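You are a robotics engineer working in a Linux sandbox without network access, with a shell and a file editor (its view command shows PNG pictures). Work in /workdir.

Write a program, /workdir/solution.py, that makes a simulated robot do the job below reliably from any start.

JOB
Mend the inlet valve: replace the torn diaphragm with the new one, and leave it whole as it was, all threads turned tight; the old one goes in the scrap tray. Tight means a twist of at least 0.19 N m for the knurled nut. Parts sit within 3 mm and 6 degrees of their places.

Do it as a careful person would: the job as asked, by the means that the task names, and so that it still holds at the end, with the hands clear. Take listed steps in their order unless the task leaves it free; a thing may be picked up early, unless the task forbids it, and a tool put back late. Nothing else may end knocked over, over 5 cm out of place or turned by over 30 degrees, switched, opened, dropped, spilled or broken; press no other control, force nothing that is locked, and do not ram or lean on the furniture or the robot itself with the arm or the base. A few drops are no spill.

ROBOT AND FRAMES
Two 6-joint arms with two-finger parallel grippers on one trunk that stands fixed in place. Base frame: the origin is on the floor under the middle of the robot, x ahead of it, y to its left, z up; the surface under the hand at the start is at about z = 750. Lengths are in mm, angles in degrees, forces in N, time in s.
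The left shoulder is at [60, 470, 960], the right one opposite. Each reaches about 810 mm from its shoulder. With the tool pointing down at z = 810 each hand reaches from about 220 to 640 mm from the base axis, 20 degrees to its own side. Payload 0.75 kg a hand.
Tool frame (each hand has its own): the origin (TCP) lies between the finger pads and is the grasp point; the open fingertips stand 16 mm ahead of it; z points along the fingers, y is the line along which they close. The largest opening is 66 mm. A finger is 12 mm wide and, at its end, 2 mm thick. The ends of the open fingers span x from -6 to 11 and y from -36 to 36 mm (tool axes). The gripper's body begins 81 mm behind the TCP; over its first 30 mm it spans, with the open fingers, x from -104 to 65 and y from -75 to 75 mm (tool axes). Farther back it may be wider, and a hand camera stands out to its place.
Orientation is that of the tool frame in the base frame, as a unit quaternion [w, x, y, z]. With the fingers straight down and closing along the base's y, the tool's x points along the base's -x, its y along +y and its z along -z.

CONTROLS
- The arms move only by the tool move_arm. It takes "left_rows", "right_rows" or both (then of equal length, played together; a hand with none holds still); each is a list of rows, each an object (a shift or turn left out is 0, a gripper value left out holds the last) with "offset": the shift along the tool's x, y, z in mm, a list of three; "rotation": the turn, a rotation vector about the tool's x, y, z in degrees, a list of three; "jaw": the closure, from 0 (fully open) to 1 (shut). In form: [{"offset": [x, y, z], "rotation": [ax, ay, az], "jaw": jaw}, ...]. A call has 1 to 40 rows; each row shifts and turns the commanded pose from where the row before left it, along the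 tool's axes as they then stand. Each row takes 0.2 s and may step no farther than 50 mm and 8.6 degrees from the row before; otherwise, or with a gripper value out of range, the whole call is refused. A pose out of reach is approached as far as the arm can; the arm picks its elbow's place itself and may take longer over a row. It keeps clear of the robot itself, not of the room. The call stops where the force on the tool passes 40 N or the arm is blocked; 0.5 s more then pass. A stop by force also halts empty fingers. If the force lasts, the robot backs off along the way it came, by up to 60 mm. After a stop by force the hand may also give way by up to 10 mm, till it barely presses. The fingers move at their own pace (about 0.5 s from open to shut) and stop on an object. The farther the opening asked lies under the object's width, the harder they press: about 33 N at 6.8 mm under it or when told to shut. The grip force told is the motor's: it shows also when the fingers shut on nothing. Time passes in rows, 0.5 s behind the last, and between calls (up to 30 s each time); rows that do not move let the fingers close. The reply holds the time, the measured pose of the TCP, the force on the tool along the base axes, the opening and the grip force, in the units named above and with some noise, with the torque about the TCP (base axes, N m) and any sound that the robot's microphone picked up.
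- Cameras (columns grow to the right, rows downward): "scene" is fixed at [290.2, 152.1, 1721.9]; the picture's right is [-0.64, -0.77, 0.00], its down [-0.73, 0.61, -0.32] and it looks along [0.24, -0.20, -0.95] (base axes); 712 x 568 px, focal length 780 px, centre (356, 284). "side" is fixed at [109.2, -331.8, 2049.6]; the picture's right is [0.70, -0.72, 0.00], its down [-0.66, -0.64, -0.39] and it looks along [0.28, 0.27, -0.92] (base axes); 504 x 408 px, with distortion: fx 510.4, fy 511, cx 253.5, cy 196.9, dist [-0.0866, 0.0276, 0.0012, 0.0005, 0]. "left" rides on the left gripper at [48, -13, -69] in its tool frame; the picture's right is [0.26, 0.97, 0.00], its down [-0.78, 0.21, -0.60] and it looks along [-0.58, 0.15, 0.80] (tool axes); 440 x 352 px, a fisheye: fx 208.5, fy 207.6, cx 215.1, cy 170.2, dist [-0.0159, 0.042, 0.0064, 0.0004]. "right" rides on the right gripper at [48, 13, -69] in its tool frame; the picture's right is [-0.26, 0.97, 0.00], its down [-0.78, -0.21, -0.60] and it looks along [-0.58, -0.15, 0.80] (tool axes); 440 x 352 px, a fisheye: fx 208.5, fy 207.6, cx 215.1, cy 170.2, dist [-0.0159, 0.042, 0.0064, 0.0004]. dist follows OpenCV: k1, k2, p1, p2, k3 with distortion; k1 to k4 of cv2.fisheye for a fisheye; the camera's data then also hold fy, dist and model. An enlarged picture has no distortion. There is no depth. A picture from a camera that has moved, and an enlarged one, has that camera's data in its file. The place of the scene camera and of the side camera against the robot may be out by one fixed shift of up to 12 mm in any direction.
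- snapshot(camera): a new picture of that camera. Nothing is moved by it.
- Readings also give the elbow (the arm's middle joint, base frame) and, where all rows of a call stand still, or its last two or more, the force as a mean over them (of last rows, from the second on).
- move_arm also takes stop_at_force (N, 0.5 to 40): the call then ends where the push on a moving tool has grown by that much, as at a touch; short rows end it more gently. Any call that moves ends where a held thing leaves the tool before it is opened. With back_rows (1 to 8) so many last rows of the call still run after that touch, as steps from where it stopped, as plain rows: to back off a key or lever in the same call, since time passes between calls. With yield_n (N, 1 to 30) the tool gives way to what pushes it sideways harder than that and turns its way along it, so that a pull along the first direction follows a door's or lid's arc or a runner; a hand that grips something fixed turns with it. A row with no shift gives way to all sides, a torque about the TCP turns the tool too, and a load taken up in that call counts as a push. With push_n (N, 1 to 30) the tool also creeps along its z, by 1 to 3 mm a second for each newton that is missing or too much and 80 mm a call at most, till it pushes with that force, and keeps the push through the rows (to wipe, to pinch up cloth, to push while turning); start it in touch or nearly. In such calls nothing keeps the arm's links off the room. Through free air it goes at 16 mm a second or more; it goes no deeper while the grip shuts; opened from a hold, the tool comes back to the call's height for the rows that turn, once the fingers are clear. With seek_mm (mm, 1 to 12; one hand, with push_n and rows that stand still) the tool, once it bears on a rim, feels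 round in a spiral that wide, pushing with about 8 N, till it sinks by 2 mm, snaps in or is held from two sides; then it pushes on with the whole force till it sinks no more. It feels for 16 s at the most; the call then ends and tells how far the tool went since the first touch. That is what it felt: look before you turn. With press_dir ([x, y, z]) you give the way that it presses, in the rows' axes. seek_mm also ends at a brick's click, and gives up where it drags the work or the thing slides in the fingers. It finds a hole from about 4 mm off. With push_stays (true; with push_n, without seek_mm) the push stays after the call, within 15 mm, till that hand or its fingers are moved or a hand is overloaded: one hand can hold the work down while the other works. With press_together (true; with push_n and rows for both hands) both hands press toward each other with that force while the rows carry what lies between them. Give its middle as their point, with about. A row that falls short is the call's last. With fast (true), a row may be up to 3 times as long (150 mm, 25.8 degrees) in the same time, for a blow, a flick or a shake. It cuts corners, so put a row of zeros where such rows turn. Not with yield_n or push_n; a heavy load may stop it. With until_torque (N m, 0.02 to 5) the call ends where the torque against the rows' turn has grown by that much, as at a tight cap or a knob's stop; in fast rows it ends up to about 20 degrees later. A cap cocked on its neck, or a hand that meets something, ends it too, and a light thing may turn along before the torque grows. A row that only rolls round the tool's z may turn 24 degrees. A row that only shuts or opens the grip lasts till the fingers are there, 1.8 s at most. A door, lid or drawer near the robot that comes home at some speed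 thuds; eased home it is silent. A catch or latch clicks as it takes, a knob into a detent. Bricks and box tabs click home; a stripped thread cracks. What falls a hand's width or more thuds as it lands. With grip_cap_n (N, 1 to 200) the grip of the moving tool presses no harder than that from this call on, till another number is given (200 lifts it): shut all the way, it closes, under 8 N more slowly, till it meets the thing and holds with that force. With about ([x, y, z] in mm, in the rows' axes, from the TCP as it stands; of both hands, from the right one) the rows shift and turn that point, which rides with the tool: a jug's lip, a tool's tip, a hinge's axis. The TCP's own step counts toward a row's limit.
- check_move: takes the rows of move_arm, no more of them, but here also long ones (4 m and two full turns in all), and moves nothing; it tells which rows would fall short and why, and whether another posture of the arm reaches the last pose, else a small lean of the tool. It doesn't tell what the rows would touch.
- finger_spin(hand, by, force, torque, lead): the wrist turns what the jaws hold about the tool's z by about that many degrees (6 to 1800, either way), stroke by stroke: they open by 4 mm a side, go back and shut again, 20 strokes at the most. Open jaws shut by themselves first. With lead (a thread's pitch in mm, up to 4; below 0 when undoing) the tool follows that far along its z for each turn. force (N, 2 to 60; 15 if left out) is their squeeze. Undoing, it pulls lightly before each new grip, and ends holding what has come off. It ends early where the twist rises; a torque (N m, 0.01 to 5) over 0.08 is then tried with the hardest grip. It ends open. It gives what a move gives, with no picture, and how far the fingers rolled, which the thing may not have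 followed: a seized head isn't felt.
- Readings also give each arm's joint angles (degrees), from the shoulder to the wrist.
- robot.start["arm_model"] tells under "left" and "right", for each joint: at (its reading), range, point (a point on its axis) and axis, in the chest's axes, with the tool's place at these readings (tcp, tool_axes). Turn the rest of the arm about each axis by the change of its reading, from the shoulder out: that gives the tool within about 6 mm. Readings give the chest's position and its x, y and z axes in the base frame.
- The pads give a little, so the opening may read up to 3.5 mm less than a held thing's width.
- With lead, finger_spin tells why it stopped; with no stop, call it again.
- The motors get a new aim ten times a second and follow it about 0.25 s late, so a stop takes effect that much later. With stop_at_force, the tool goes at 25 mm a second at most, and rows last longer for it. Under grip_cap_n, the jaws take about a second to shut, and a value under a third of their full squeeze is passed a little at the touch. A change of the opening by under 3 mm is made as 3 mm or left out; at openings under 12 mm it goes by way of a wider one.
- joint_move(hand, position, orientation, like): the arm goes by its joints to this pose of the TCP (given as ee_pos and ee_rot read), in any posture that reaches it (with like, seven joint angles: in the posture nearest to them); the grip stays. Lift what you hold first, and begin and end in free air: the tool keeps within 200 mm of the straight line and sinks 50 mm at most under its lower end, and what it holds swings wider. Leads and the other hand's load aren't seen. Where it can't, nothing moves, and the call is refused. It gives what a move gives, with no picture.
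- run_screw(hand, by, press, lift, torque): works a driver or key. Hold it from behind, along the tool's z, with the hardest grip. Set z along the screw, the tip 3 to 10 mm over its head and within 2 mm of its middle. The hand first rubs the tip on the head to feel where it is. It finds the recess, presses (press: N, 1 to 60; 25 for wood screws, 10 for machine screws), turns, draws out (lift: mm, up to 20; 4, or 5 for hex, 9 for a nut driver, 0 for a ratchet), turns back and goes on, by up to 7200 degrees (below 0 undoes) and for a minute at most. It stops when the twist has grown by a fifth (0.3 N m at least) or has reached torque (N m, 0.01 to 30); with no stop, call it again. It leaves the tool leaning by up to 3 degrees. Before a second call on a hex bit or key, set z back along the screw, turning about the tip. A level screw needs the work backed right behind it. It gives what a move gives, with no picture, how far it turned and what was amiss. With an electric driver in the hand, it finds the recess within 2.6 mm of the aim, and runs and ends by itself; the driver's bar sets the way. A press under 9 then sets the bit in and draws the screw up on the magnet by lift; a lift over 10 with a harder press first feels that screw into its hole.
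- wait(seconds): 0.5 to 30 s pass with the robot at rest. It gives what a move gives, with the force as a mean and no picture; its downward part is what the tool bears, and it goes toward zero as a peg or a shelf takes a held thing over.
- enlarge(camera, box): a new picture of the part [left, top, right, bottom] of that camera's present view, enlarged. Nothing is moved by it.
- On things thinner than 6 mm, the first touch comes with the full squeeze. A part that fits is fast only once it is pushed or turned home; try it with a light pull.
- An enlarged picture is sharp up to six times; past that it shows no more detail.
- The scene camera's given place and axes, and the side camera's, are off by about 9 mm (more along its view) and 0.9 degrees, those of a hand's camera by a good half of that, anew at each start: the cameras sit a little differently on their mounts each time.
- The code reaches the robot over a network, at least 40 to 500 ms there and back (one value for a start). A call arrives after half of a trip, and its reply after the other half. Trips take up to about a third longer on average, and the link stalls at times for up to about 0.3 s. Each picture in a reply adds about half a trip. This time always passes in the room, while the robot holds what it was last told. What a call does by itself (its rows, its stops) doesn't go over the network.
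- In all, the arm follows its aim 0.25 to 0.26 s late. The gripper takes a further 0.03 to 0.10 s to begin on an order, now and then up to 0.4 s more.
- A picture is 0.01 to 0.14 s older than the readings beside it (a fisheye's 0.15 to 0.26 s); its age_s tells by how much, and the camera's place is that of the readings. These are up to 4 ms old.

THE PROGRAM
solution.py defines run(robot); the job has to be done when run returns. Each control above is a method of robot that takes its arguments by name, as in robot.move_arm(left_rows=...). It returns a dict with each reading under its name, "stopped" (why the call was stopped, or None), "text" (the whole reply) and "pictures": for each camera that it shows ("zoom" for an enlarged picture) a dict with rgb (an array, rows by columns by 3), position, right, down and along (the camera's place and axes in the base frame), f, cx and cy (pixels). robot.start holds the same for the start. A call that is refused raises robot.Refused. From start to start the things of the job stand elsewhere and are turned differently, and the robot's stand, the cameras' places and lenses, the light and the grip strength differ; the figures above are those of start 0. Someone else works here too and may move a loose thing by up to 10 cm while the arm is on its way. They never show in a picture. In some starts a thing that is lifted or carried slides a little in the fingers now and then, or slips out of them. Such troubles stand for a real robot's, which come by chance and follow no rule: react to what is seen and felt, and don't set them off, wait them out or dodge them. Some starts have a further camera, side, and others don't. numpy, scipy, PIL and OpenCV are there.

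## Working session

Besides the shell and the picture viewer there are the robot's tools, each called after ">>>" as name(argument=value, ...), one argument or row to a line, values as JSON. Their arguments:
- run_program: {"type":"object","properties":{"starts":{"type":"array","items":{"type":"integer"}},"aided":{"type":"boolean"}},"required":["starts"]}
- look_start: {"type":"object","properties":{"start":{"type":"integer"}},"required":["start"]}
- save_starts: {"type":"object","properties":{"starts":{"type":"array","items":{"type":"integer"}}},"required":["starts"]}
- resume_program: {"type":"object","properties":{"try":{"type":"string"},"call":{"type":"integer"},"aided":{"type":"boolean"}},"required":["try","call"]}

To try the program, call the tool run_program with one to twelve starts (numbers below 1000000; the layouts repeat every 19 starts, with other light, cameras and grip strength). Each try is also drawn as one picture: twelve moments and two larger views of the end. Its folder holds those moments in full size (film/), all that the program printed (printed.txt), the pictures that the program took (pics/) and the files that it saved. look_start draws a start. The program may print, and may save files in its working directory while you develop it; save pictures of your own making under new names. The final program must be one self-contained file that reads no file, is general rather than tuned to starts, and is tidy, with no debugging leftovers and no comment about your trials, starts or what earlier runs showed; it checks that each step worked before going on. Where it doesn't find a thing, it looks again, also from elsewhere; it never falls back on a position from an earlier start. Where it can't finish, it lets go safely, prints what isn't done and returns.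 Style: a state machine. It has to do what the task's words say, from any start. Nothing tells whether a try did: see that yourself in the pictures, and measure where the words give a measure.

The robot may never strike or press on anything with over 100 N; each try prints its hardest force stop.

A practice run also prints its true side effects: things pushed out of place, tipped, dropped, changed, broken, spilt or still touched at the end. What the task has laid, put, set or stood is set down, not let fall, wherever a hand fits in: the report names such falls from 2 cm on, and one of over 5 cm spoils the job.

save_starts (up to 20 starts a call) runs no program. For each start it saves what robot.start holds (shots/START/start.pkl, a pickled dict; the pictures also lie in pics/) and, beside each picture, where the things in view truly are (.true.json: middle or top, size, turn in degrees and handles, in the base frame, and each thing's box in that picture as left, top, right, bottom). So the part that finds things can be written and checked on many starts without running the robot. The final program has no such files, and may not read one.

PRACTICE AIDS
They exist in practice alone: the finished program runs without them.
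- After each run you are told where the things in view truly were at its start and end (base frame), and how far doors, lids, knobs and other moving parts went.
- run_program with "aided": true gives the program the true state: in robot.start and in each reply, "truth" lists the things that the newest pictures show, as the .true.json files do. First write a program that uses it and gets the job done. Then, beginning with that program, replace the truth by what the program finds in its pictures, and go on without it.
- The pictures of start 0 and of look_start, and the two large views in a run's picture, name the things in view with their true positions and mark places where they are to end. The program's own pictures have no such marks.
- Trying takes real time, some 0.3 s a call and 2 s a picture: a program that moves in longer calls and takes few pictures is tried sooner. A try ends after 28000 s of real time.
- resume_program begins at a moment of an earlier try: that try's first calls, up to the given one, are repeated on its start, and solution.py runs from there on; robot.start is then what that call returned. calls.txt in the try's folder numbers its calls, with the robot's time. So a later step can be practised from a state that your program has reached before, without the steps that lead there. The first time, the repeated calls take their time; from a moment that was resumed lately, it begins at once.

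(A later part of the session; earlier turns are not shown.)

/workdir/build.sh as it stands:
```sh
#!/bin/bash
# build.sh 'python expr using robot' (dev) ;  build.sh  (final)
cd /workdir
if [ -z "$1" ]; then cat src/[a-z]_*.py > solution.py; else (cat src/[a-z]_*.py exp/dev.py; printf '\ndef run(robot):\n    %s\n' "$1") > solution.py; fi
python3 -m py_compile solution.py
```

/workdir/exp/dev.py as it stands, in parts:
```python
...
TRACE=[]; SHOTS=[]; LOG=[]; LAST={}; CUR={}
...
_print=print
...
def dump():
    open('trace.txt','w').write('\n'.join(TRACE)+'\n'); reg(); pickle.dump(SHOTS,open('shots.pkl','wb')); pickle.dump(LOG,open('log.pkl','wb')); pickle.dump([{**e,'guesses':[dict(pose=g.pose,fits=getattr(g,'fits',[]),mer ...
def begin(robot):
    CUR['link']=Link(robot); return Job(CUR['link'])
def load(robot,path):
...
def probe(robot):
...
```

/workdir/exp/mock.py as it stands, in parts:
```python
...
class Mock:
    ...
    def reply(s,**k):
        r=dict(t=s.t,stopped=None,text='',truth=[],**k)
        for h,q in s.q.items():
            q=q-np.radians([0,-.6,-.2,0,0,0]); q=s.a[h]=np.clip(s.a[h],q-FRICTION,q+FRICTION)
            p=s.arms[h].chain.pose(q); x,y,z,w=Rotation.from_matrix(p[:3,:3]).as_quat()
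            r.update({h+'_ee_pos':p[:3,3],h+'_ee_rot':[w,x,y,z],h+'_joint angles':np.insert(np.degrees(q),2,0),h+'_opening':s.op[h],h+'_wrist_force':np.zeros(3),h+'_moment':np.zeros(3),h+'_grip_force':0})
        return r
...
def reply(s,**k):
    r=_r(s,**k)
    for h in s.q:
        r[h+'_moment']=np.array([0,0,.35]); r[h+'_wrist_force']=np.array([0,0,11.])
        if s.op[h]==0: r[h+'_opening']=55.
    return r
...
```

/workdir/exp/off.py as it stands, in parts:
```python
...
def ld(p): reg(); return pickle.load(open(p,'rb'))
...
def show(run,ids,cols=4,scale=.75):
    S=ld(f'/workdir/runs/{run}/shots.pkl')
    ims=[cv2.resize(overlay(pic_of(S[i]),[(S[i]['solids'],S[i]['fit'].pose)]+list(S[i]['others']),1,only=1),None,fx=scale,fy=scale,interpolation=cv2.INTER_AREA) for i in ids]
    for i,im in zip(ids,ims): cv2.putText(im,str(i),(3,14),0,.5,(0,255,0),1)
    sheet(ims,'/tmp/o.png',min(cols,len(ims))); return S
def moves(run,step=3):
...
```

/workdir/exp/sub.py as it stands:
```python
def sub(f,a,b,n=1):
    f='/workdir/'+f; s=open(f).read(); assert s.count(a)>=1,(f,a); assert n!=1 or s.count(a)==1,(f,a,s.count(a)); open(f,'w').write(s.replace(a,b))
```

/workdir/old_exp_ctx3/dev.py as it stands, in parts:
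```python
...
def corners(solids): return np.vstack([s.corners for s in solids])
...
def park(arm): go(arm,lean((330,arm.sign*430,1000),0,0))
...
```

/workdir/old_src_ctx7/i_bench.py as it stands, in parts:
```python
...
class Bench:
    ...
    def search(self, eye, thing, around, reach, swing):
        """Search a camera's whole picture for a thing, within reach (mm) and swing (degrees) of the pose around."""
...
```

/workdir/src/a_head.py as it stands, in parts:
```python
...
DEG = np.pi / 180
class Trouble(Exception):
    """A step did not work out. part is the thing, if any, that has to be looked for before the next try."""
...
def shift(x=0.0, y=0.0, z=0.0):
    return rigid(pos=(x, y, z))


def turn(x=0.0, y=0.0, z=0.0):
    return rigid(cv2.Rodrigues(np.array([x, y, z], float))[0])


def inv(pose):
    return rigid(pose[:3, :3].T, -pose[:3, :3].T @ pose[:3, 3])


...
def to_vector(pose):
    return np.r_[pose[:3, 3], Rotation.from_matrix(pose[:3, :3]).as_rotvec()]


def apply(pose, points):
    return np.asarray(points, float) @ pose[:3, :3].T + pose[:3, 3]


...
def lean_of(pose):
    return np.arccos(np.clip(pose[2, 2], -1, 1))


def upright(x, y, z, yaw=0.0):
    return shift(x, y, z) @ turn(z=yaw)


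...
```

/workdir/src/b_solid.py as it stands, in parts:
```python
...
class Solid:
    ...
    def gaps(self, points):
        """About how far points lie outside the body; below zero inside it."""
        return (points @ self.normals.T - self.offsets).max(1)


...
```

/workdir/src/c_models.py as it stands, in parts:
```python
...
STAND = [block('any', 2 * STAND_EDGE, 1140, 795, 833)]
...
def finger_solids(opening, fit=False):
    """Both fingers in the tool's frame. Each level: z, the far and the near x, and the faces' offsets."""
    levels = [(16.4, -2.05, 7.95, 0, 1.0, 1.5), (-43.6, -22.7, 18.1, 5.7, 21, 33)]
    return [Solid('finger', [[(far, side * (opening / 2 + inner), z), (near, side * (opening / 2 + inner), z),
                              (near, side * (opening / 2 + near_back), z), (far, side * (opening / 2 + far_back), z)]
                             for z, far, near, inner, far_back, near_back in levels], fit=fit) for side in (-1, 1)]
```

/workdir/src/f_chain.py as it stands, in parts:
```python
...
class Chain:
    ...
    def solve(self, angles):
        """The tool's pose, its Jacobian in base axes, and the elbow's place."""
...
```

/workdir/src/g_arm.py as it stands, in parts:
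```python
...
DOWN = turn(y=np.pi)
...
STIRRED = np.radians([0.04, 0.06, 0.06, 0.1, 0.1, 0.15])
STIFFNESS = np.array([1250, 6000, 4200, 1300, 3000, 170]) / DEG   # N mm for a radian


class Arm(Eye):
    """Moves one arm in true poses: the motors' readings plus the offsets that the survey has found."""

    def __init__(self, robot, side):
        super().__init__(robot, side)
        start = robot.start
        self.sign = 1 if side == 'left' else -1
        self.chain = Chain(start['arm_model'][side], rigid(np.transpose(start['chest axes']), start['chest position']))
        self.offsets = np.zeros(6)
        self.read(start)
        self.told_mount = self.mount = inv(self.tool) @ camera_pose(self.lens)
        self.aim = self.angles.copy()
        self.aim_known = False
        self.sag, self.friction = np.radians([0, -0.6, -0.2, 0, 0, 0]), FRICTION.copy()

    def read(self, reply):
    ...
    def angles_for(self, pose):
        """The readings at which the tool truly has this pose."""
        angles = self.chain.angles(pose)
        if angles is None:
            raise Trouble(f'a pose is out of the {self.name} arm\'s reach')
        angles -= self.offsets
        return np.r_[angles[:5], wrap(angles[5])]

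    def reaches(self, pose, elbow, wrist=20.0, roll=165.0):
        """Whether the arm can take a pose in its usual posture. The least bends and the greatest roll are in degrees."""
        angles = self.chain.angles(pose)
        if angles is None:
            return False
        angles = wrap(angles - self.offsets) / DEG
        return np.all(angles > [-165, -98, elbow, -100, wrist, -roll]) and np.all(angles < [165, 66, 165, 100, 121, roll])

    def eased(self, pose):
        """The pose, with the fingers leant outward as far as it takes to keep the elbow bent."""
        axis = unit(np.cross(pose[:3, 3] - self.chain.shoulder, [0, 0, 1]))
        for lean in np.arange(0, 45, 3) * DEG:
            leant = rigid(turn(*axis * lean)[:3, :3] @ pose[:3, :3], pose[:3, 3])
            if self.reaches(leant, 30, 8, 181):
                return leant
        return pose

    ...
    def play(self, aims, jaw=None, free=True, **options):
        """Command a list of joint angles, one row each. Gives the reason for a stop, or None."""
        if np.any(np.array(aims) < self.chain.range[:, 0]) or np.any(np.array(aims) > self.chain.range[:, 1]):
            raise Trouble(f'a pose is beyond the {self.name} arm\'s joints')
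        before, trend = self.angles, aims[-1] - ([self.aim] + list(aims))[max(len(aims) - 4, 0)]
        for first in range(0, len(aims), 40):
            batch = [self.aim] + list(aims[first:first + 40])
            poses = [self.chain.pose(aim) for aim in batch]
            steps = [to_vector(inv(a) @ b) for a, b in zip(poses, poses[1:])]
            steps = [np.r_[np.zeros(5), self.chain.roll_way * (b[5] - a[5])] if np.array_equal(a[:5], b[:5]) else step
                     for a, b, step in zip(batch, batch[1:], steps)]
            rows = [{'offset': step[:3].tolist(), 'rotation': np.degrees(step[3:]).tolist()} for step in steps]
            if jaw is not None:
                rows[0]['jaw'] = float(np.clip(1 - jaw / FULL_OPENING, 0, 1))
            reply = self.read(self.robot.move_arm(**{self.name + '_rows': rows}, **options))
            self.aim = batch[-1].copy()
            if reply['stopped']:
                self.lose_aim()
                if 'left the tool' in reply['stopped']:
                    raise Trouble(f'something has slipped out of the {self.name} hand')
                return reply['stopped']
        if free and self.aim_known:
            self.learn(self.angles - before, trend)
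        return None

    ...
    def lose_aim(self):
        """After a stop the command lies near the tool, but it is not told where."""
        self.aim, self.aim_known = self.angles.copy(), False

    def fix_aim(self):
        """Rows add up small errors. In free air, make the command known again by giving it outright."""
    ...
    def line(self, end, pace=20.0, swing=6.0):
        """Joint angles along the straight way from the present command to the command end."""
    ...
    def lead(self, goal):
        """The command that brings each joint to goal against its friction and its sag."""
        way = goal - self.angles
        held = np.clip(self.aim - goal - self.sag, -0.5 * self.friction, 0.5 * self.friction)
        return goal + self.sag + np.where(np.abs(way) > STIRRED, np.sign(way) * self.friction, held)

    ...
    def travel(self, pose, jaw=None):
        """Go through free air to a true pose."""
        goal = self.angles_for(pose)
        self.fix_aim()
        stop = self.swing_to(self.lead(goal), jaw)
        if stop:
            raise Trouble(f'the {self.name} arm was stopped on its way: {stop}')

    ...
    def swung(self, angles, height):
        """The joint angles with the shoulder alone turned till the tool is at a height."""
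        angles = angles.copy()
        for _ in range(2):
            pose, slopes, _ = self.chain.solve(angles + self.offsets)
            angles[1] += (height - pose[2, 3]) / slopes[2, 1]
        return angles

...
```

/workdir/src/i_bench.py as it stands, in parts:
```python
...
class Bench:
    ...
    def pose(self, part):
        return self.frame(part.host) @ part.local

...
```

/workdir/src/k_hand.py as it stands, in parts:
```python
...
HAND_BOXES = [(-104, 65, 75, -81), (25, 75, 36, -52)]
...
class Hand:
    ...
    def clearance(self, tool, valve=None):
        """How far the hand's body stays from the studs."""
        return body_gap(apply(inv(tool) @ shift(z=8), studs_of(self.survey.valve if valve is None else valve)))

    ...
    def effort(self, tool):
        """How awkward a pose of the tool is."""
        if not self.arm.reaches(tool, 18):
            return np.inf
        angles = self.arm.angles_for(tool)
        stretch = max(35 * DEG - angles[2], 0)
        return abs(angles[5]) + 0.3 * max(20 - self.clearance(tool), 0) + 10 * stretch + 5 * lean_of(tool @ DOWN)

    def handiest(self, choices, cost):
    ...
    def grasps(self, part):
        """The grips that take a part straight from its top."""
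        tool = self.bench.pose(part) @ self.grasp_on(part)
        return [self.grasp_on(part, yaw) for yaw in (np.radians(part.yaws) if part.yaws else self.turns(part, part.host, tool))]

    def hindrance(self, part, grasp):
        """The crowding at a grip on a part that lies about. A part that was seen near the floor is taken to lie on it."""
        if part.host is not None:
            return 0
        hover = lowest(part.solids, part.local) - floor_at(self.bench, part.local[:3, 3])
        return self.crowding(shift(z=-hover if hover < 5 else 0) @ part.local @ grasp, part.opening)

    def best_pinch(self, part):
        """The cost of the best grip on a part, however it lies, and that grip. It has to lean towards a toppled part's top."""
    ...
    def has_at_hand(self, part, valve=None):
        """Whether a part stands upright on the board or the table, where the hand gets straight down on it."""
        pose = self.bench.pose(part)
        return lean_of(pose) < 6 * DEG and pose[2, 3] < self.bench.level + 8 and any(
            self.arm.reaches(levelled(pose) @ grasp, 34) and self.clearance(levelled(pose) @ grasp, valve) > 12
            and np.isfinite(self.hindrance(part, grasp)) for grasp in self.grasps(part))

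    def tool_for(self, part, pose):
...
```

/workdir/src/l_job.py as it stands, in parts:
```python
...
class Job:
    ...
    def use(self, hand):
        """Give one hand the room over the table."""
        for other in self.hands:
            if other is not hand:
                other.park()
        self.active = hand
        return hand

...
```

>>> resume_program(
  try="065_start166",
  call=500,
)

```text
start 166: the program ran to its end; ended at 932 s after 6 calls; force stops 0; side effects: none; picture: runs/066_start166/film.png
truly, at the start (base frame, mm): inlet valve body middle [501.0, -84.0, 816.0], turned -128.0 degrees; new diaphragm middle [466.0, -266.0, 770.0], turned -45.0 degrees; valve bonnet middle [501.0, -84.0, 832.0], turned -128.0 degrees; solenoid coil middle [492.0, -77.0, 839.0], turned -128.0 degrees; yoke plate middle [501.0, -84.0, 857.0], turned -128.0 degrees; coil plug middle [474.0, -62.0, 842.0], turned -128.0 degrees; knurled nut middle [525.0, -54.0, 869.0], turned -128.0 degrees; knurled nut middle [478.0, -114.0, 869.0], turned -128.0 degrees; inlet scrap top [452.0, 174.0, 763.0], turned -90.0 degrees; scrap tray middle [452.0, 174.0, 770.0], turned -90.0 degrees; inlet valve parts board middle [511.0, -41.0, 754.0], turned -90.0 degrees; teal napkin middle [620.0, -505.0, 769.0], its own corners [[691.0, -513.0, 752.0], [665.0, -587.0, 751.0], [624.0, -536.0, 799.0], [642.0, -422.0, 751.0]], 26% lying open
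truly, at the end (base frame, mm): inlet valve body middle [464.0, -140.0, 816.0], turned -126.0 degrees; new diaphragm middle [465.0, -268.0, 770.0], turned -45.0 degrees; plunger middle [464.0, -140.0, 819.0], turned -126.0 degrees; return spring middle [464.0, -140.0, 835.0], turned -126.0 degrees; valve bonnet middle [299.0, -138.0, 781.0], turned -120.0 degrees; spacer ring middle [299.0, -138.0, 768.0], turned -120.0 degrees; solenoid coil middle [300.0, -247.0, 765.0], turned -90.0 degrees; yoke plate middle [448.0, -441.0, 754.0], turned 180.0 degrees; coil plug middle [276.0, -246.0, 768.0], turned -90.0 degrees; knurled nut middle [354.0, -325.0, 757.0], turned -29.0 degrees; knurled nut middle [537.0, -302.0, 766.0], turned -147.0 degrees; torn diaphragm middle [464.0, -139.0, 800.0], turned -126.0 degrees; inlet scrap top [450.0, 172.0, 763.0], turned -90.0 degrees; inlet valve parts board middle [510.0, -43.0, 754.0], turned -90.0 degrees; scrap tray middle [450.0, 172.0, 770.0], turned -90.0 degrees; green shorts middle [702.0, 479.0, 781.0], its own corners (two of the hem, then the upper outer ends) [[742.0, 525.0, 751.0], [636.0, 506.0, 751.0], [624.0, 494.0, 784.0], [699.0, 584.0, 752.0]], the middle of its top edge [622.0, 444.0, 807.0], 22% lying open
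CHECK {'stopped': None, 'text': "right hand would fall short: row 1 (row 1: the arm would meet the robot's body; short by 54.0 mm and 0.0 degrees; no clear posture reaches the last pose from here; it does with the tool turned by [11.0, 28.0, -1.0] degrees about the base axes)", 'pictures': {}}
CHECK right hand would fall short: row 1 (row 1: the arm would meet the robot's body; short by 114.0 mm and 1.0 degrees; another posture of the arm reaches the last pose)
['stopped', 'text', 't', 'left_ee_pos', 'left_ee_rot', 'left_wrist_force', 'left_moment', 'left_opening', 'left_grip_force', 'left_joint angles', 'left_elbow', 'right_ee_pos', 'right_ee_rot', 'right_wrist_force', 'right_moment', 'right_opening', 'right_grip_force', 'right_joint angles', 'right_elbow', 'right hand out of reach, approached as far as the arm can', "right joints allow a turn about the tool's z of", 'chest position', 'chest axes', 'pictures']
t: 931.5
left_ee_pos: [323.3, 420.1, 1003.8]
left_ee_rot: [-0.003, -0.029, 0.999, -0.039]
left_wrist_force: [-2.7, 0.6, -0.5]
left_moment: [-0.09, -0.14, 0.0]
left_opening: 66.0
left_grip_force: 0.0
left_joint angles: [7.5, -16.3, 0.0, 118.1, 4.5, 77.9, 9.8]
left_elbow: [33.0, 473.9, 1265.0]
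right_ee_pos: [238.9, -51.2, 824.8]
right_ee_rot: [0.071, 0.928, -0.177, 0.32]
right_wrist_force: [0.4, 3.3, 3.8]
right_moment: [-0.22, 0.06, -0.19]
right_opening: 48.0
right_grip_force: 0.0
right_joint angl
```

```bash
cd /workdir && cat >> exp/dev.py <<'E'
def probe2(robot):
    job=begin(robot); rng=np.random.default_rng(1); out=[]
    for hand in job.hands: hand.park()
    for hand,count in zip(job.hands,(1100,300)):
        arm=hand.arm; arm.travel(upright(380,200*arm.sign,1000)@DOWN); arm.fix_aim(); n=0
        while n<count:
            way=rng.uniform(0,2*np.pi); lean=rng.choice([0,rng.uniform(0,42),rng.uniform(25,42)])*DEG
            p=shift(rng.uniform(190,340),arm.sign*rng.uniform(-150,600),rng.choice([765,790,rng.uniform(760,960)]))@turn(lean*np.cos(way),lean*np.sin(way))@turn(z=rng.uniform(0,2*np.pi))@DOWN
            if not arm.reaches(p,18): continue
            n+=1; goal=arm.angles_for(p); over=arm.swung(goal,p[2,3]+120)
            poses=[arm.chain.pose(a) for a in list(np.linspace(arm.aim,over,5))+[goal]]
            steps=[to_vector(inv(a)@b) for a,b in zip(poses,poses[1:])]
            try: t=robot.check_move(**{arm.name+'_rows':[{'offset':s[:3].tolist(),'rotation':np.degrees(s[3:]).tolist()} for s in steps]})['text']
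            except robot.Refused as e: t='REFUSED '+str(e)
            out.append((arm.name,p,goal,t))
        hand.park()
    pickle.dump(out,open('probe.pkl','wb'))
E
./build.sh "probe2(robot)"
```

```text
(no output)
```

>>> run_program(
  starts=[166],
  aided=true,
)

```text
start 166: the program ran to its end; ended at 590 s after 1414 calls; force stops 0; side effects: none; picture: runs/067_start166/film.png
truly, at the start (base frame, mm): inlet valve body middle [501.0, -84.0, 816.0], turned -128.0 degrees; new diaphragm middle [466.0, -266.0, 770.0], turned -45.0 degrees; valve bonnet middle [501.0, -84.0, 832.0], turned -128.0 degrees; solenoid coil middle [492.0, -77.0, 839.0], turned -128.0 degrees; yoke plate middle [501.0, -84.0, 857.0], turned -128.0 degrees; coil plug middle [474.0, -62.0, 842.0], turned -128.0 degrees; knurled nut middle [525.0, -54.0, 869.0], turned -128.0 degrees; knurled nut middle [478.0, -114.0, 869.0], turned -128.0 degrees; inlet scrap top [452.0, 174.0, 763.0], turned -90.0 degrees; scrap tray middle [452.0, 174.0, 770.0], turned -90.0 degrees; inlet valve parts board middle [511.0, -41.0, 754.0], turned -90.0 degrees; teal napkin middle [620.0, -505.0, 769.0], its own corners [[691.0, -513.0, 752.0], [665.0, -587.0, 751.0], [624.0, -536.0, 799.0], [642.0, -422.0, 751.0]], 26% lying open
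truly, at the end (base frame, mm): inlet valve body middle [501.0, -84.0, 816.0], turned -128.0 degrees; new diaphragm middle [466.0, -266.0, 770.0], turned -45.0 degrees; valve bonnet middle [501.0, -84.0, 832.0], turned -128.0 degrees; spacer ring middle [501.0, -84.0, 819.0], turned -128.0 degrees; solenoid coil middle [492.0, -77.0, 839.0], turned -128.0 degrees; yoke plate middle [501.0, -84.0, 857.0], turned -128.0 degrees; coil plug middle [474.0, -62.0, 842.0], turned -128.0 degrees; knurled nut middle [525.0, -54.0, 869.0], turned -128.0 degrees; knurled nut middle [478.0, -114.0, 869.0], turned -128.0 degrees; inlet scrap top [452.0, 174.0, 763.0], turned -90.0 degrees; scrap tray middle [452.0, 174.0, 770.0], turned -90.0 degrees; teal napkin middle [620.0, -505.0, 769.0], its own corners [[691.0, -513.0, 752.0], [665.0, -587.0, 751.0], [624.0, -536.0, 799.0], [642.0, -422.0, 751.0]], 26% lying open; green shorts middle [702.0, 479.0, 781.0], its own corners (two of the hem, then the upper outer ends) [[742.0, 525.0, 751.0], [636.0, 506.0, 751.0], [624.0, 494.0, 784.0], [699.0, 584.0, 752.0]], the middle of its top edge [622.0, 444.0, 807.0], 22% lying open
```

```bash
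cd /workdir; cat > exp/keep.py <<'E'
exec(open('/workdir/exp/off.py').read())
import re,collections
class R: start={}; Refused=Exception
job=load(R,'/workdir/runs/065_start166/s0500_strip.pkl'); arms={h.arm.name:h.arm for h in job.hands}
P=ld('/workdir/runs/067_start166/probe.pkl')
rows=[]
for nm,p,q,t in P:
    a=arms[nm]; pose,_,elbow=a.chain.solve(q)
    wl=(inv(a.chain.tool)@np.r_[a.chain.points[4],1])[:3]
    rows.append(dict(nm=nm,p=p,q=q,t=t,elbow=elbow,wrist=apply(p,wl),bad='fall short' in t,body="robot's body" in t))
E
python3 -W ignore - <<'E'
exec(open('/workdir/exp/keep.py').read())
_print(wl, arms['right'].chain.points.round())
c=collections.Counter(re.sub(r'-?\d+\.?\d*','#',r['t'])[:110] for r in rows)
for k,v in c.most_common(12): _print(v,k)
import matplotlib; matplotlib.use('Agg'); import matplotlib.pyplot as plt
fig,ax=plt.subplots(2,2,figsize=(13,10))
for r in rows:
    s=-arms[r['nm']].sign; col='r' if r['body'] else 'b' if r['bad'] else 'g'; m='.' if s>0 else 'x'
    ax[0,0].plot(r['wrist'][1]*s,r['wrist'][0],col+m,ms=4); ax[0,1].plot(r['p'][1,3]*s,r['p'][0,3],col+m,ms=4)
    ax[1,0].plot(r['wrist'][0],r['wrist'][2],col+m,ms=4); ax[1,1].plot(r['p'][0,3],r['p'][2,3],col+m,ms=4)
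for a,t in zip(ax.ravel(),('wrist y,x','tcp y,x','wrist x,z','tcp x,z')): a.set_title(t); a.grid()
plt.tight_layout(); plt.savefig('/tmp/o.png',dpi=80)
E
```

```text
[  -0.01    0.06 -199.72] [[  60. -470.  912.]
 [  60. -470.  960.]
 [ 147. -425. 1250.]
 [ 325. -335. 1236.]
 [ 414. -289. 1230.]
 [ 412. -290. 1125.]]
1078 every row is in reach
253 right hand would fall short: row # (row #: the arm would meet the robot's body; short by # mm and # degrees; n
66 left hand would fall short: row # (row #: the arm would meet the robot's body; short by # mm and # degrees; no
2 right hand would fall short: row #, # (row #: the arm can't take that pose from this posture; short by # mm an
1 right hand would fall short: row #, # (row #: the arm would meet the robot's body; short by # mm and # degreesTraceback (most recent call last):
  File "<stdin>", line 5, in <module>
ModuleNotFoundError: No module named 'matplotlib'
```

View /tmp/o.png

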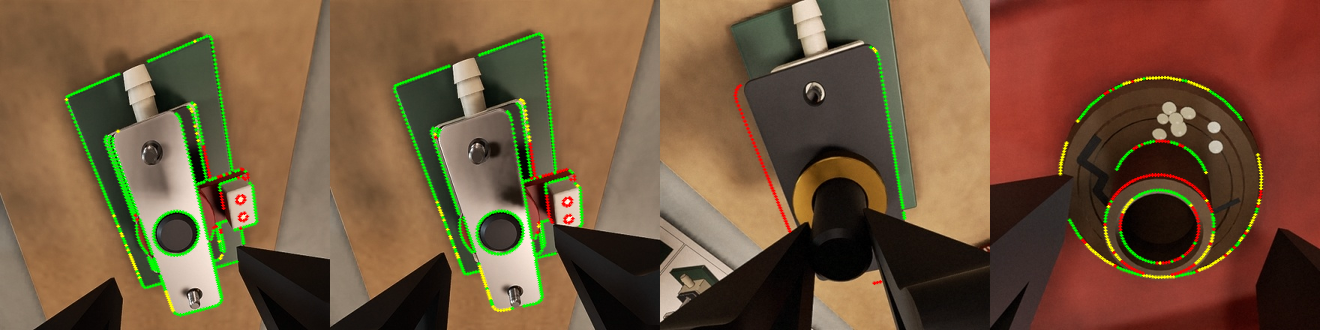

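```bash
cd /workdir && python3 -W ignore - <<'E'
exec(open('/workdir/exp/keep.py').read())
def panel(pts,title):
    im=np.full((400,620,3),255,np.uint8); a=np.array([p[:2] for p in pts]); lo,hi=a.min(0)-5,a.max(0)+5
    f=lambda x,y:(int(30+(x-lo[0])/(hi[0]-lo[0])*585),int(380-(y-lo[1])/(hi[1]-lo[1])*370))
    for x in range(int(lo[0]//50+1)*50,int(hi[0]),50): cv2.line(im,f(x,lo[1]),f(x,hi[1]),(220,)*3); cv2.putText(im,str(x),(f(x,0)[0]-12,395),0,0.33,(0,0,0))
    for y in range(int(lo[1]//50+1)*50,int(hi[1]),50): cv2.line(im,f(lo[0],y),f(hi[0],y),(220,)*3); cv2.putText(im,str(y),(0,f(0,y)[1]),0,0.33,(0,0,0))
    for x,y,c in pts: cv2.circle(im,f(x,y),2,c,-1)
    cv2.putText(im,title,(40,20),0,0.5,(0,0,0)); return im
hand=job.worker
def standgap(tool):
    body=np.array([(x,y,d) for lo,hi,h,d in HAND_BOXES for x in (lo,hi) for y in (-h,0,h)]+[(0,y,16) for y in (-36,36)])
    return min(s.gaps(apply(tool,body)).min() for s in STAND)
for r in rows: r['g']=standgap(r['p']); r['c']=((0,0,255) if r['g']>25 else (255,0,255) if r['g']>7 else (0,180,255)) if r['body'] else (0,160,0); r['s']=-arms[r['nm']].sign
ims=[panel([(r['wrist'][1]*r['s'],r['wrist'][0],r['c']) for r in rows],'wrist y,x'),panel([(r['p'][1,3]*r['s'],r['p'][0,3],r['c']) for r in rows],'tcp y,x'),
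panel([(r['wrist'][0],r['wrist'][2],r['c']) for r in rows],'wrist x,z'),panel([(r['p'][0,3],r['p'][2,3],r['c']) for r in rows],'tcp x,z')]
cv2.imwrite('/tmp/o.png',np.vstack([np.hstack(ims[:2]),np.hstack(ims[2:])]))
E
```

```text
(no output)
```

View /tmp/o.png

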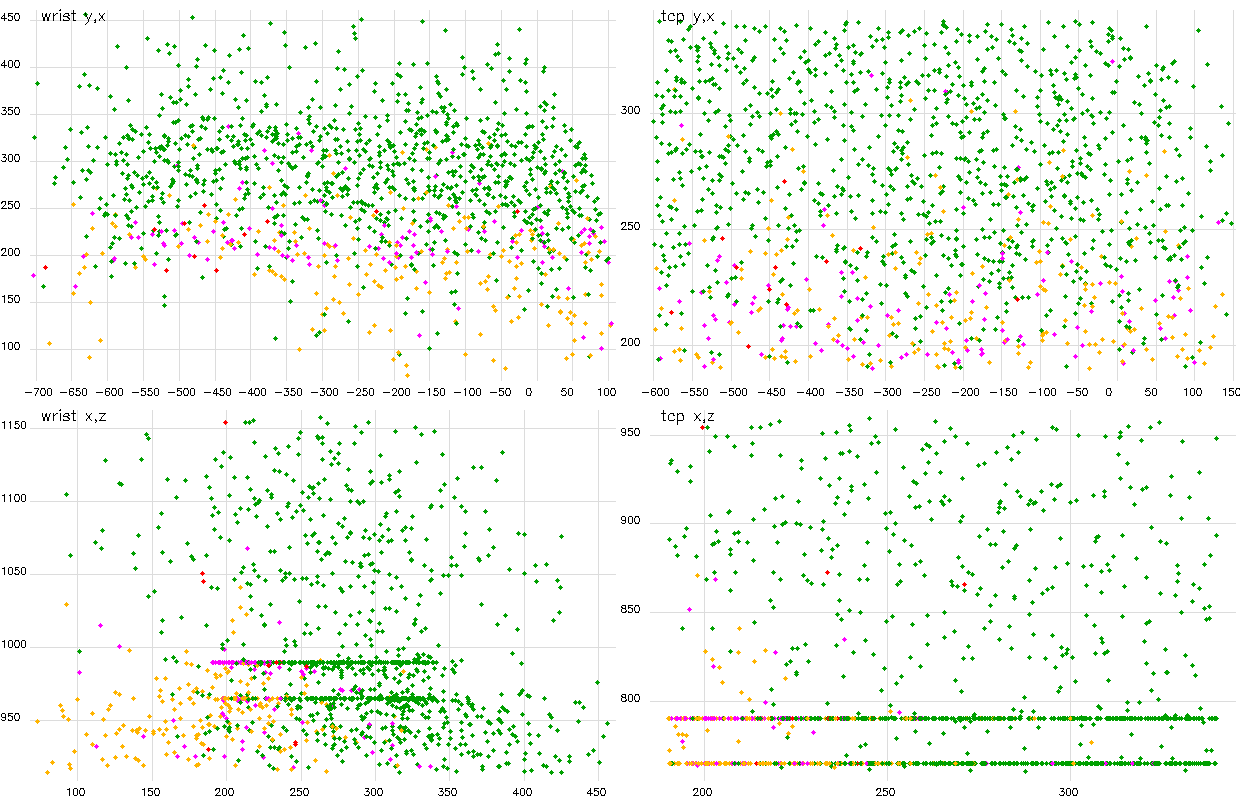

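```bash
cd /workdir && python3 -W ignore - <<'E'
exec(open('/workdir/exp/keep.py').read())
def boxpts(lo,hi,h,d,d2):
    return np.array([(x,y,z) for x in np.linspace(lo,hi,9) for y in np.linspace(-h,h,9) for z in np.linspace(d,d2,3)])
def fing(opening):
    ends=[f.corners.reshape(2,4,3) for f in finger_solids(opening)]
    return np.vstack([np.linspace(t,t+1.6*(r-t),14) for t,r in ends]).reshape(-1,3)
def sg(p): return np.linalg.norm(np.maximum([p[:,0]-186,p[:,2]-833,np.abs(p[:,1])-570],0),axis=0).min()
F=np.array([[sg(apply(r['p'],boxpts(-104,65,75,-81,-111))),sg(apply(r['p'],boxpts(25,75,36,-52,-100))),sg(apply(r['p'],fing(66))),r['body']] for r in rows])
bad=F[:,3]>0
g=F[:,:3].min(1)
for lo,hi in zip([-1,0,5,10,15,20,25,30,40],[0,5,10,15,20,25,30,40,999]): m=(g>lo)&(g<=hi); _print(lo,hi,'bad',(m&bad).sum(),'ok',(m&~bad).sum())
for r,f in zip(rows,F):
    if r['body'] and f[:3].min()>18: _print(r['nm'][0],r['p'][:3,3].round(),r['wrist'].round(),np.degrees(r['q']).round(),f[:3].round(),r['t'][28:34],re.search(r'short by (\S+)',r['t'])[1])
b=job.bench; hand=job.worker; p=b.pose(b.bonnet)@hand.best_pinch(b.bonnet)[1]; 
for pp in (p,hand.arm.chain.pose(hand.arm.angles_for(p))): _print(pp[:3,3].round(),sg(apply(pp,boxpts(-104,65,75,-81,-111))),sg(apply(pp,boxpts(25,75,36,-52,-100))),sg(apply(pp,fing(48))))
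_print(hand.arm.offsets/DEG)
E
```

```text
-1 0 bad 308 ok 146
0 5 bad 4 ok 47
5 10 bad 1 ok 52
10 15 bad 1 ok 75
15 20 bad 0 ok 47
20 25 bad 3 ok 50
25 30 bad 0 ok 63
30 40 bad 0 ok 107
40 999 bad 3 ok 493
r [ 271. -430.  866.] [ 184. -449. 1045.] [ 10. -28. 162.   3.  20. 147.] [ 49. 100.  52.]  row 5 6.0
r [ 199. -478.  954.] [ 199. -478. 1154.] [ -3. -41. 145.   0.  76.  55.] [202. 173. 105.]  row 4 40.0
r [ 234. -443.  872.] [ 184. -518. 1050.] [-21. -28. 160.  37.  48. 119.] [ 54. 108.  53.]  row 5 70.0
r [ 203. -433.  869.] [ 214. -432. 1068.] [ 14. -25. 154.   1.  54. 117.] [117.  88.  21.]  row 5 17.0
r [ 236. -377.  790.] [ 236. -376.  990.] [  28.    1.  152.   -0.   26. -154.] [38. 74. 24.]  row 5 20.0
l [246. 512. 790.] [228. 535. 988.] [-21.  -1. 156.  21.  23. 135.] [23. 78. 28.] row 5  74.0
[261. -63. 771.] 0.0 42.53791948658941 0.0
[266. -64. 779.] 0.0 47.130897005333075 0.0
[-0.86  0.12 -0.34  4.09 -1.85  0.79]
```

```bash
cd /workdir && python3 -W ignore - <<'E'
exec(open('/workdir/exp/keep.py').read())
X,Y,Z=np.mgrid[-130:131:5,-110:111:5,-160:31:5]; V=np.c_[X.ravel(),Y.ravel(),Z.ravel()].astype(float)
def ins(p): return (p[:,0]<186)&(p[:,2]<833)&(p[:,2]>795)&(np.abs(p[:,1])<560)
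free=np.zeros(len(V),bool)
for r in rows:
    if not r['bad']: free|=ins(apply(r['p'],V))
occ=(~free).reshape(X.shape); occ=occ&occ[:,::-1]
for z in (-20,-40,-50,-60,-70,-80,-90,-100,-120):
    k=(z+160)//5; o=occ[:,:,k]
    _print(z,' '.join('%d:%d'%(x,5*np.abs(np.nonzero(o[(x+130)//5])[0]-22).max()) for x in range(-120,121,15) if o[(x+130)//5].any()))
hit=[(ins(apply(r['p'],V))&occ.ravel()).any() for r in rows if r['body']]; _print(np.mean(hit))
E
```

```text
-20 -15:15 0:45 15:40
-40 -15:50 0:50 15:50 30:15
-50 -15:50 0:55 15:55 30:15
-60 -15:50 0:55 15:55 30:10
-70 -60:0 -45:0 -30:0 -15:70 0:75 15:65 30:35 45:25 60:5
-80 -75:10 -60:15 -45:15 -30:15 -15:70 0:75 15:65 30:50 45:45 60:15
-90 -90:10 -75:15 -60:25 -45:30 -30:30 -15:70 0:75 15:65 30:60 45:40
-100 -105:10 -90:25 -75:35 -60:40 -45:40 -30:45 -15:65 0:70 15:70 30:55 45:30 60:0
-120 -105:50 -90:55 -75:50 -60:55 -45:55 -30:55 -15:55 0:60 15:65 30:50 45:25 60:15 75:0
0.928125
```

```bash
cd /workdir && python3 -W ignore - <<'E'
exec(open('/workdir/exp/keep.py').read())
import glob,itertools
def outline(H):
    c=np.array([(x,s*y,z) for x,y,z in H for s in(-1,1)],float)
    return np.vstack([np.linspace(a,b,9) for a,b in itertools.combinations(c,2)])
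def gap(p,O):
    q=apply(p,O); return np.maximum(q[:,0]-186,q[:,2]-833).min()
bad=np.array([r['body'] and r['q'][2]<143*DEG for r in rows]); ok=np.array([not r['bad'] for r in rows])
Hs=[[(3,36,16),(-18,75,-66),(20,75,-66),(60,35,-70),(-105,55,-105),(70,55,-150)],
    [(3,36,16),(-20,75,-66),(22,75,-66),(60,35,-70),(-104,55,-100),(-125,55,-135),(70,55,-150)],
    [(-6,36,16),(11,36,16),(-22,75,-66),(22,75,-66),(65,35,-65),(-104,55,-100),(-125,55,-135),(70,55,-150)]]
for H in Hs:
    O=outline(H); g=np.array([gap(r['p'],O) for r in rows])
    _print(len(O),[(m,int((bad&(g>=m)).sum()),int((ok&(g<m)).sum())) for m in(-10,-5,0,3,6,10,15)])
_print('elbow>143',[(int(r['q'][2]/DEG),int(r['bad'])) for r in sorted(rows,key=lambda r:r['q'][2]) if r['q'][2]>143*DEG and gap(r['p'],O)>5])
O=outline(Hs[1])
for d in sorted(glob.glob('/workdir/runs/06[24]_start*')):
    L=ld(d+'/log.pkl'); lead=np.array([np.abs(x[4]-x[3]) for x in L if x[8]]).max(0)/DEG
    gs=[(gap(arms[x[0]].chain.pose(x[4]),O),x[-1]) for x in L]
    _print(d[-3:],lead.round(1),'elbow max %.0f'%(max(x[3][2] for x in L)/DEG),'gap %.0f @%d'%min(gs))
E
```

```text
594 [(-10, 15, 40), (-5, 2, 77), (0, 0, 125), (3, 0, 158), (6, 0, 190), (10, 0, 236), (15, 0, 296)]
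819 [(-10, 13, 45), (-5, 0, 83), (0, 0, 139), (3, 0, 164), (6, 0, 205), (10, 0, 239), (15, 0, 305)]
1080 [(-10, 8, 62), (-5, 0, 105), (0, 0, 153), (3, 0, 192), (6, 0, 228), (10, 0, 267), (15, 0, 321)]
elbow>143 [(143, 0), (143, 0), (143, 0), (143, 0), (143, 0), (143, 0), (143, 0), (143, 0), (143, 0), (143, 0), (143, 0), (143, 0), (143, 0), (144, 0), (144, 0), (144, 0), (144, 0), (144, 0), (144, 0), (144, 1), (144, 0), (144, 0), (144, 0), (144, 0), (144, 0), (145, 0), (145, 0), (145, 0), (145, 0), (145, 0), (145, 0), (145, 0), (145, 0), (145, 0), (145, 0), (145, 0), (145, 0), (146, 0), (146, 0), (146, 0), (146, 0), (146, 0), (146, 0), (146, 0), (146, 0), (146, 0), (146, 0), (147, 0), (147, 0), (147, 0), (147, 0), (147, 0), (147, 0), (147, 0), (147, 0), (147, 0), (147, 0), (147, 0), (148, 0), (148, 0), (148, 0), (148, 0), (148, 0), (148, 0), (149, 1), (149, 0), (149, 0), (149, 0), (149, 0), (149, 0), (149, 0), (149, 0), (149, 0), (150, 0), (150, 0), (150, 0), (150, 0), (150, 0), (150, 1), (150, 0), (151, 0), (151, 0), (151, 0), (152, 0), (152, 0), (152, 0), (152, 0), (153, 0), (153, 0), (154, 0), (154, 1), (154, 0), (154, 0), (155, 0), (155, 0), (157, 0), (158, 0), (160, 0), (160, 1), (161, 0), (162, 1)]
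146 [1.  2.6 2.5 0.9 1.4 3. ] elbow max 128 gap 28 @476
147 [2.8 2.8 2.1 1.  1.7 2.6] elbow max 124 gap 36 @489
148 [0.4 2.6 2.6 0.6 1.4 2.5] elbow max 128 gap 24 @374
149 [2.7 2.9 2.3 1.1 2.1 6.3] elbow max 123 gap -2 @955
150 [1.  3.2 2.4 1.3 2.2 3.1] elbow max 126 gap 39 @481
151 [1.4 2.6 2.5 1.3 1.8 5.6] elbow max 123 gap 15 @646
152 [1.7 2.7 2.2 1.2 1.5 4.7] elbow max 126 gap 34 @942
153 [0.8 3.5 2.5 1.1 1.3 2.8] elbow max 130 gap 35 @530
154 [2.9 3.4 3.  1.3 2.  7.2] elbow max 127 gap 32 @771
155 [0.4 2.6 1.6 0.6 1.  2.9] elbow max 127 gap 33 @417
156 [1.3 2.8 2.3 0.7 0.9 2.6] elbow max 142 gap 13 @901
157 [2.8 3.1 1.9 0.6 1.5 4.2] elbow max 123 gap 29 @498
158 [0.5 2.7 1.8 0.5 1.3 2.4] elbow max 124 gap 30 @482
159 [1.  2.9 2.4 1.2 1.5 3.3] elbow max 130 gap 17 @400
160 [1.5 2.8 2.2 1.  1.2 3.5] elbow max 125 gap 32 @900
161 [2.4 2.9 2.2 1.2 1.5 4.7] elbow max 127 gap 11 @261
162 [1.  2.6 2.8 1.3 1.5 3.4] elbow max 128 gap 12 @938
163 [3.5 2.8 2.4 1.3 2.  6.5] elbow max 130 gap 10 @514
164 [0.9 2.6 3.  1.2 1.8 6. ] elbow max 124 gap 9 @240
165 [1.7 2.9 2.7 1.  1.6 3.8] elbow max 125 gap 36 @892
166 [2.7 2.6 1.5 1.  1.5 1.3] elbow max 124 gap 84 @243
167 [0.6 2.8 2.4 0.8 1.2 2.8] elbow max 128 gap 25 @365
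168 [1.6 2.7 2.4 1.3 1.8 5.9] elbow max 125 gap 3 @902
169 [1.4 2.7 2.9 1.2 1.5 3. ] elbow max 126 gap 37 @468
```

```bash
cd /workdir && python3 -W ignore - <<'E'
exec(open('/workdir/exp/keep.py').read())
import glob,itertools
def outline(*Hs):
    return np.vstack([np.linspace(a,b,9) for H in Hs for a,b in itertools.combinations([(x,s*y,z) for x,y,z in H for s in(-1,1)],2)])
def chain(H): return np.vstack([np.linspace(a,b,17)*[1,s,1] for a,b in zip(H,H[1:]) for s in(-1,0,1)])
def gap(p,O):
    q=apply(p,O); return np.maximum(q[:,0]-186,q[:,2]-833).min()
bad=np.array([r['body'] and r['q'][2]<143*DEG for r in rows]); ok=np.array([not r['bad'] for r in rows])
R_=[(-18,75,-66),(20,75,-66)]
for O in [outline([(3,36,16)]+R_,R_+[(60,35,-70),(-105,55,-105),(70,55,-150)]),
          chain([(-115,55,-135),(-104,55,-105),(-18,75,-66),(3,36,16),(20,75,-66),(70,35,-60),(70,55,-150)]),
          chain([(-120,60,-135),(-104,55,-100),(-22,75,-62),(3,36,16),(22,75,-62),(70,35,-60),(70,55,-150)]),
          chain([(-120,60,-135),(-104,55,-100),(-25,75,-60),(-3,38,16),(9,38,16),(22,75,-60),(70,35,-60),(70,55,-150)]),
          ]:
    g=np.array([gap(r['p'],O) for r in rows])
    _print(len(O),[(m,int((bad&(g>=m)).sum()),int((ok&(g<m)).sum())) for m in(-10,-5,-3,0,3,6,10,15)])
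E
grep -n "text" exp/mock.py | head -3; sed -n 36,47p src/c_models.py; sed -n 172,192p src/i_bench.py; sed -n 95,126p src/j_ground.py
```

```text
540 [(-10, 33, 22), (-5, 11, 38), (-3, 7, 52), (0, 0, 86), (3, 0, 125), (6, 0, 157), (10, 0, 190), (15, 0, 258)]
306 [(-10, 29, 27), (-5, 6, 59), (-3, 4, 76), (0, 0, 107), (3, 0, 143), (6, 0, 173), (10, 0, 211), (15, 0, 267)]
306 [(-10, 20, 34), (-5, 1, 70), (-3, 0, 97), (0, 0, 125), (3, 0, 154), (6, 0, 187), (10, 0, 224), (15, 0, 285)]
357 [(-10, 11, 39), (-5, 0, 89), (-3, 0, 109), (0, 0, 136), (3, 0, 169), (6, 0, 202), (10, 0, 239), (15, 0, 297)]
10:        r=dict(t=s.t,stopped=None,text='',truth=[],**k)
TRAY = [block('tray', 110, 85, 0, 22, 6)]
TRAY_FLOOR = [block('tray', 130, 105, 0, 4)]
BOARD_HALF = np.array([310.0, 115.0])
BOARD_THICKNESS = 9.0
BOARD = [block('wood', *2 * BOARD_HALF, -BOARD_THICKNESS, 0)]
TABLE_TOP = 750.0
TABLE = [block('table', 800, 1400, -20, 0, at=shift(x=550))]
STAND_EDGE = 186.0   # the plate that bears the arms overhangs the table this far
STAND = [block('any', 2 * STAND_EDGE, 1140, 795, 833)]


def diaphragm_solids(stuff):
        for rider in (part for part in riders if part.seated):
            more, within = self.model(rider)
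            solids = solids + [solid.moved(rider.local, fit=rider is not self.ring) for solid in more]   # the ring has much play
            members += within
        return solids, members

    def things(self, without=()):
        """All that is known but some things, as a scene."""
        valve = self.survey.valve
        things = [(STAND, np.eye(4)), (TABLE, shift(z=TABLE_TOP if valve is None else self.level - BOARD_THICKNESS))]
        if self.board is not None:
            things.append((BOARD, self.board))
        if valve is not None:
            things += [(TRAY_FLOOR if part is self.tray else part.solids, self.pose(part))
                       for part in self.parts if not self.missing(part) and part not in without]
            things += [] if self.survey in without else [(self.body(), valve)]
        return things

    def scenery(self, eye, without=()):
        """The same as a camera is to see it."""
        return eye.own_parts() + [(solids, inv(eye.camera) @ pose) for solids, pose in self.things(without)]
        bare = (self.room > CELL) | (outside(bench.board, BOARD_HALF, PLACES) < -15)
        count, labels = cv2.connectedComponents(cv2.erode(np.uint8(bare & np.isfinite(least) & (least > 0.5)), np.ones((2, 2))))
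        patches = [points[labels == label] for label in range(1, count)]
        cells = np.pi * (part.size / CELL) ** 2
        patches.sort(key=lambda patch: abs(np.log(len(patch) / cells)) + apart(patch[0], part.local[:3, 3]) / 120)
        return [patch.mean(0) for patch in patches if len(patch) > 5 and self.is_open(patch.mean(0))]

    def reserve(self, part, arms, valves):
        """Choose a place for a part that the arms reach, clear of the valve at each of some poses."""
        bench = self.bench
        own = max(part.radius, FINGER_ROOM)
        others = [(other.radius, other.local[:3, 3]) for other in bench.lying() if other is not part]
        others += [(other.radius, spot[:3, 3]) for other, spot in self.spots.items() if other is not part]
        lack = 4 * np.maximum(part.radius + 10 - self.room, 0)
        cost = 0.5 * np.maximum(part.radius + 30 - self.room, 0) + 0.1 * apart(PLACES, valves[0][:3, 3])
        weight, margin = (0.9, 165) if part is bench.yoke else (0.4, 115)   # the yoke leaves the hand no choice of turn
        cost += weight * np.maximum(STAND_EDGE + margin - PLACES[..., 0], 0)
        for radius, place in others:
            lack += np.maximum(own + max(radius, FINGER_ROOM) + 8 - apart(PLACES, place), 0)
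        for arm in arms:
            reach = apart(PLACES, arm.chain.shoulder)
            lack += np.maximum(reach - 560, 0) + np.maximum(250 - reach, 0)
            cost += 0.3 * np.maximum(np.abs(reach - 410) - 70, 0)
        for stud in np.vstack([studs_of(valve) for valve in valves]):
            lack += np.maximum(part.radius + 80 - apart(PLACES, stud), 0)
            cost += np.maximum(145 - apart(PLACES, stud), 0)
        best = np.unravel_index(np.argmin(cost + 10 * lack), cost.shape)
        if lack[best] > 25:
            raise Trouble(f'there is no free place for the {part.name}')
        self.spots[part] = shift(*PLACES[best], floor_at(bench, PLACES[best]))
        return self.spots[part]
```

```bash
cd /workdir && python3 - <<'E'
exec(open('exp/sub.py').read())
sub('src/g_arm.py',"""170]) / DEG   # N mm for a radian
""","""170]) / DEG   # N mm for a radian
# The hand's hull in the tool's frame, from its back down to the fingertips and up the camera's side: x, half the width and z.
HULL_CORNERS = [(-115, 55, -135), (-104, 55, -105), (-18, 75, -66), (3, 36, 16), (20, 75, -66), (70, 35, -60), (70, 55, -150)]
HULL = np.vstack([np.linspace(a, b, 17) * [1, side, 1] for a, b in zip(HULL_CORNERS, HULL_CORNERS[1:]) for side in (-1, 0, 1)])
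""")
sub('src/g_arm.py',"""        self.aim_known = False
        self.sag,""","""        self.aim_known = False
        self.berth = 0.0   # how far the hull is kept from the robot's stand; it grows when a move falls short
        self.sag,""")
sub('src/g_arm.py',"""    def eased(self, pose):
""","""    def leeway(self, pose):
        \"\"\"How far the hand stays off the robot's stand, both where it truly is and where the motors read it.\"\"\"
        points = np.vstack([apply(tool, HULL) for tool in (pose, self.chain.pose(self.angles_for(pose)))])
        return STAND[0].gaps(points).min() - self.berth

    def eased(self, pose):
""")
sub('src/g_arm.py',"""            if reply['stopped']:
                self.lose_aim()
                if 'left the tool' in reply['stopped']:
                    raise Trouble(f'something has slipped out of the {self.name} hand')
                return reply['stopped']
""","""            stop = reply['stopped']
            if not stop and ('out of reach' in reply['text'] or np.abs(self.aim - self.angles)[:5].max() > 8 * DEG):
                stop, self.berth = 'it falls short of its aim', min(self.berth + 5, 15)
            if stop:
                self.lose_aim()
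                if 'left the tool' in stop:
                    raise Trouble(f'something has slipped out of the {self.name} hand')
                return stop
""")
sub('src/k_hand.py',"""        if not self.arm.reaches(tool, 18):
            return np.inf
        angles = self.arm.angles_for(tool)
        stretch = max(35 * DEG - angles[2], 0)
        return abs(angles[5]) + 0.3 * max(20 - self.clearance(tool), 0) + 10 * stretch + 5 * lean_of(tool @ DOWN)
""","""        if not self.arm.reaches(tool, 18) or self.arm.leeway(tool) < 0:
            return np.inf
        angles = self.arm.angles_for(tool)
        stretch = max(35 * DEG - angles[2], 0, angles[2] - 143 * DEG)
        tight = 0.3 * max(20 - self.clearance(tool), 0) + 0.15 * max(12 - self.arm.leeway(tool), 0)
        return abs(angles[5]) + tight + 10 * stretch + 5 * lean_of(tool @ DOWN)
""")
sub('src/k_hand.py',"""            and np.isfinite(self.hindrance(part, grasp)) for grasp in self.grasps(part))
""","""            and np.isfinite(self.effort(pose @ grasp) + self.hindrance(part, grasp)) for grasp in self.grasps(part))
""")
E
grep -n "def gaps" -A8 src/b_solid.py; ./build.sh "drive(begin(robot))"; python3 -W ignore - <<'E'
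exec(open('/workdir/exp/keep.py').read())
import time
bad=np.array([r['body'] and r['q'][2]<143*DEG for r in rows]); ok=np.array([not r['bad'] for r in rows])
g=np.array([STAND[0].gaps(apply(r['p'],HULL)).min() for r in rows])
_print([(m,int((bad&(g>=m)).sum()),int((ok&(g<m)).sum())) for m in(-10,-5,-3,0,3,6,10,15)])
b=job.bench
for h in job.hands:
    h.arm.berth=0; t=time.time(); CUR['link'].n=0; c,gr=h.best_pinch(b.bonnet); _print(h.arm.name,c,TRACE[-1],time.time()-t, h.arm.leeway(b.bonnet.local@gr))
E
cat exp/mc.py
```

```text
63:    def gaps(self, points):
64-        """About how far points lie outside the body; below zero inside it."""
65-        return (points @ self.normals.T - self.offsets).max(1)
66-
67-
68-def round_body(stuff, profile, sides=32, **options):
69-    """A body of revolution about z from (radius, height) pairs."""
70-    angle = np.arange(sides) * 2 * np.pi / sides
71-    return Solid(stuff, [np.c_[r * np.cos(angle), r * np.sin(angle), np.full(sides, z)]
[(-10, 33, 21), (-5, 10, 50), (-3, 6, 70), (0, 0, 99), (3, 0, 135), (6, 0, 168), (10, 0, 205), (15, 0, 261)]
right 26.41622781521768    0   pinch right 26.4 lean 99 slant 7 0.3662431240081787 10.295719787831246
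left 26.29585081732005    0   pinch left 26.3 lean 96 slant 31 0.41795778274536133 13.238851800866541
import sys
exec(open('/workdir/exp/off.py').read())
class L: n=0
class R: start={}; Refused=Exception
def one(run,N=25):
    f=sorted(glob.glob(f'/workdir/runs/{run}/s*_take_off_nuts.pkl'))[0]
    job=load(R,f); b=job.bench; rng=np.random.default_rng(1)
    job.ground.spots={}
    parts=[b.old,b.bonnet,b.yoke,b.coil]+b.nuts
    job.reach_valve=lambda:None; job.bring=lambda *a:None; job.bring_near()
    for p in parts: p.host=None; p.local=job.ground.spots[p]@turn(z=rng.uniform(0,6.3))
    out=[run+' '+' '.join('%s(%d,%d)'%(p.name[:2],*p.local[:2,3]) for p in parts)]; tot=bad=0
    for p in parts+[b.new]:
        home=p.local; n=0
        for _ in range(400):
            a=rng.uniform(0,6.3); r=rng.uniform(45,100); pose=shift(r*np.cos(a),r*np.sin(a))@home@turn(z=rng.uniform(0,6.3))
            c=apply(pose,corners_of(p.solids))
            if np.any(floor_at(b,c)!=floor_at(b,home[:3,3])): continue
            p.local=pose
            gaps=[s.gaps(apply(inv(at),c)).min() for solids,at in b.things(b.model(p)[1]) for s in solids if s.stuff not in GROUNDS]
            gaps+=[s.gaps(apply(inv(pose)@at,corners_of(solids))).min() for solids,at in b.things(b.model(p)[1])[3:] for s in p.solids]
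            if min(gaps)<8: continue
            n+=1; tot+=1
            if not job.worker.has_at_hand(p) and all(h.best_pinch(p)[1] is None for h in (job.worker,job.helper)):
                bad+=1; out.append('   %s %s gap %.0f dv %.0f'%(p.name,_pose(pose),min(gaps),apart(pose[:3,3],job.survey.valve[:3,3])))
            if n>=N: break
        p.local=home
    _print('\n'.join(out),'\n   bad %d of %d'%(bad,tot))
one(sys.argv[1])
```

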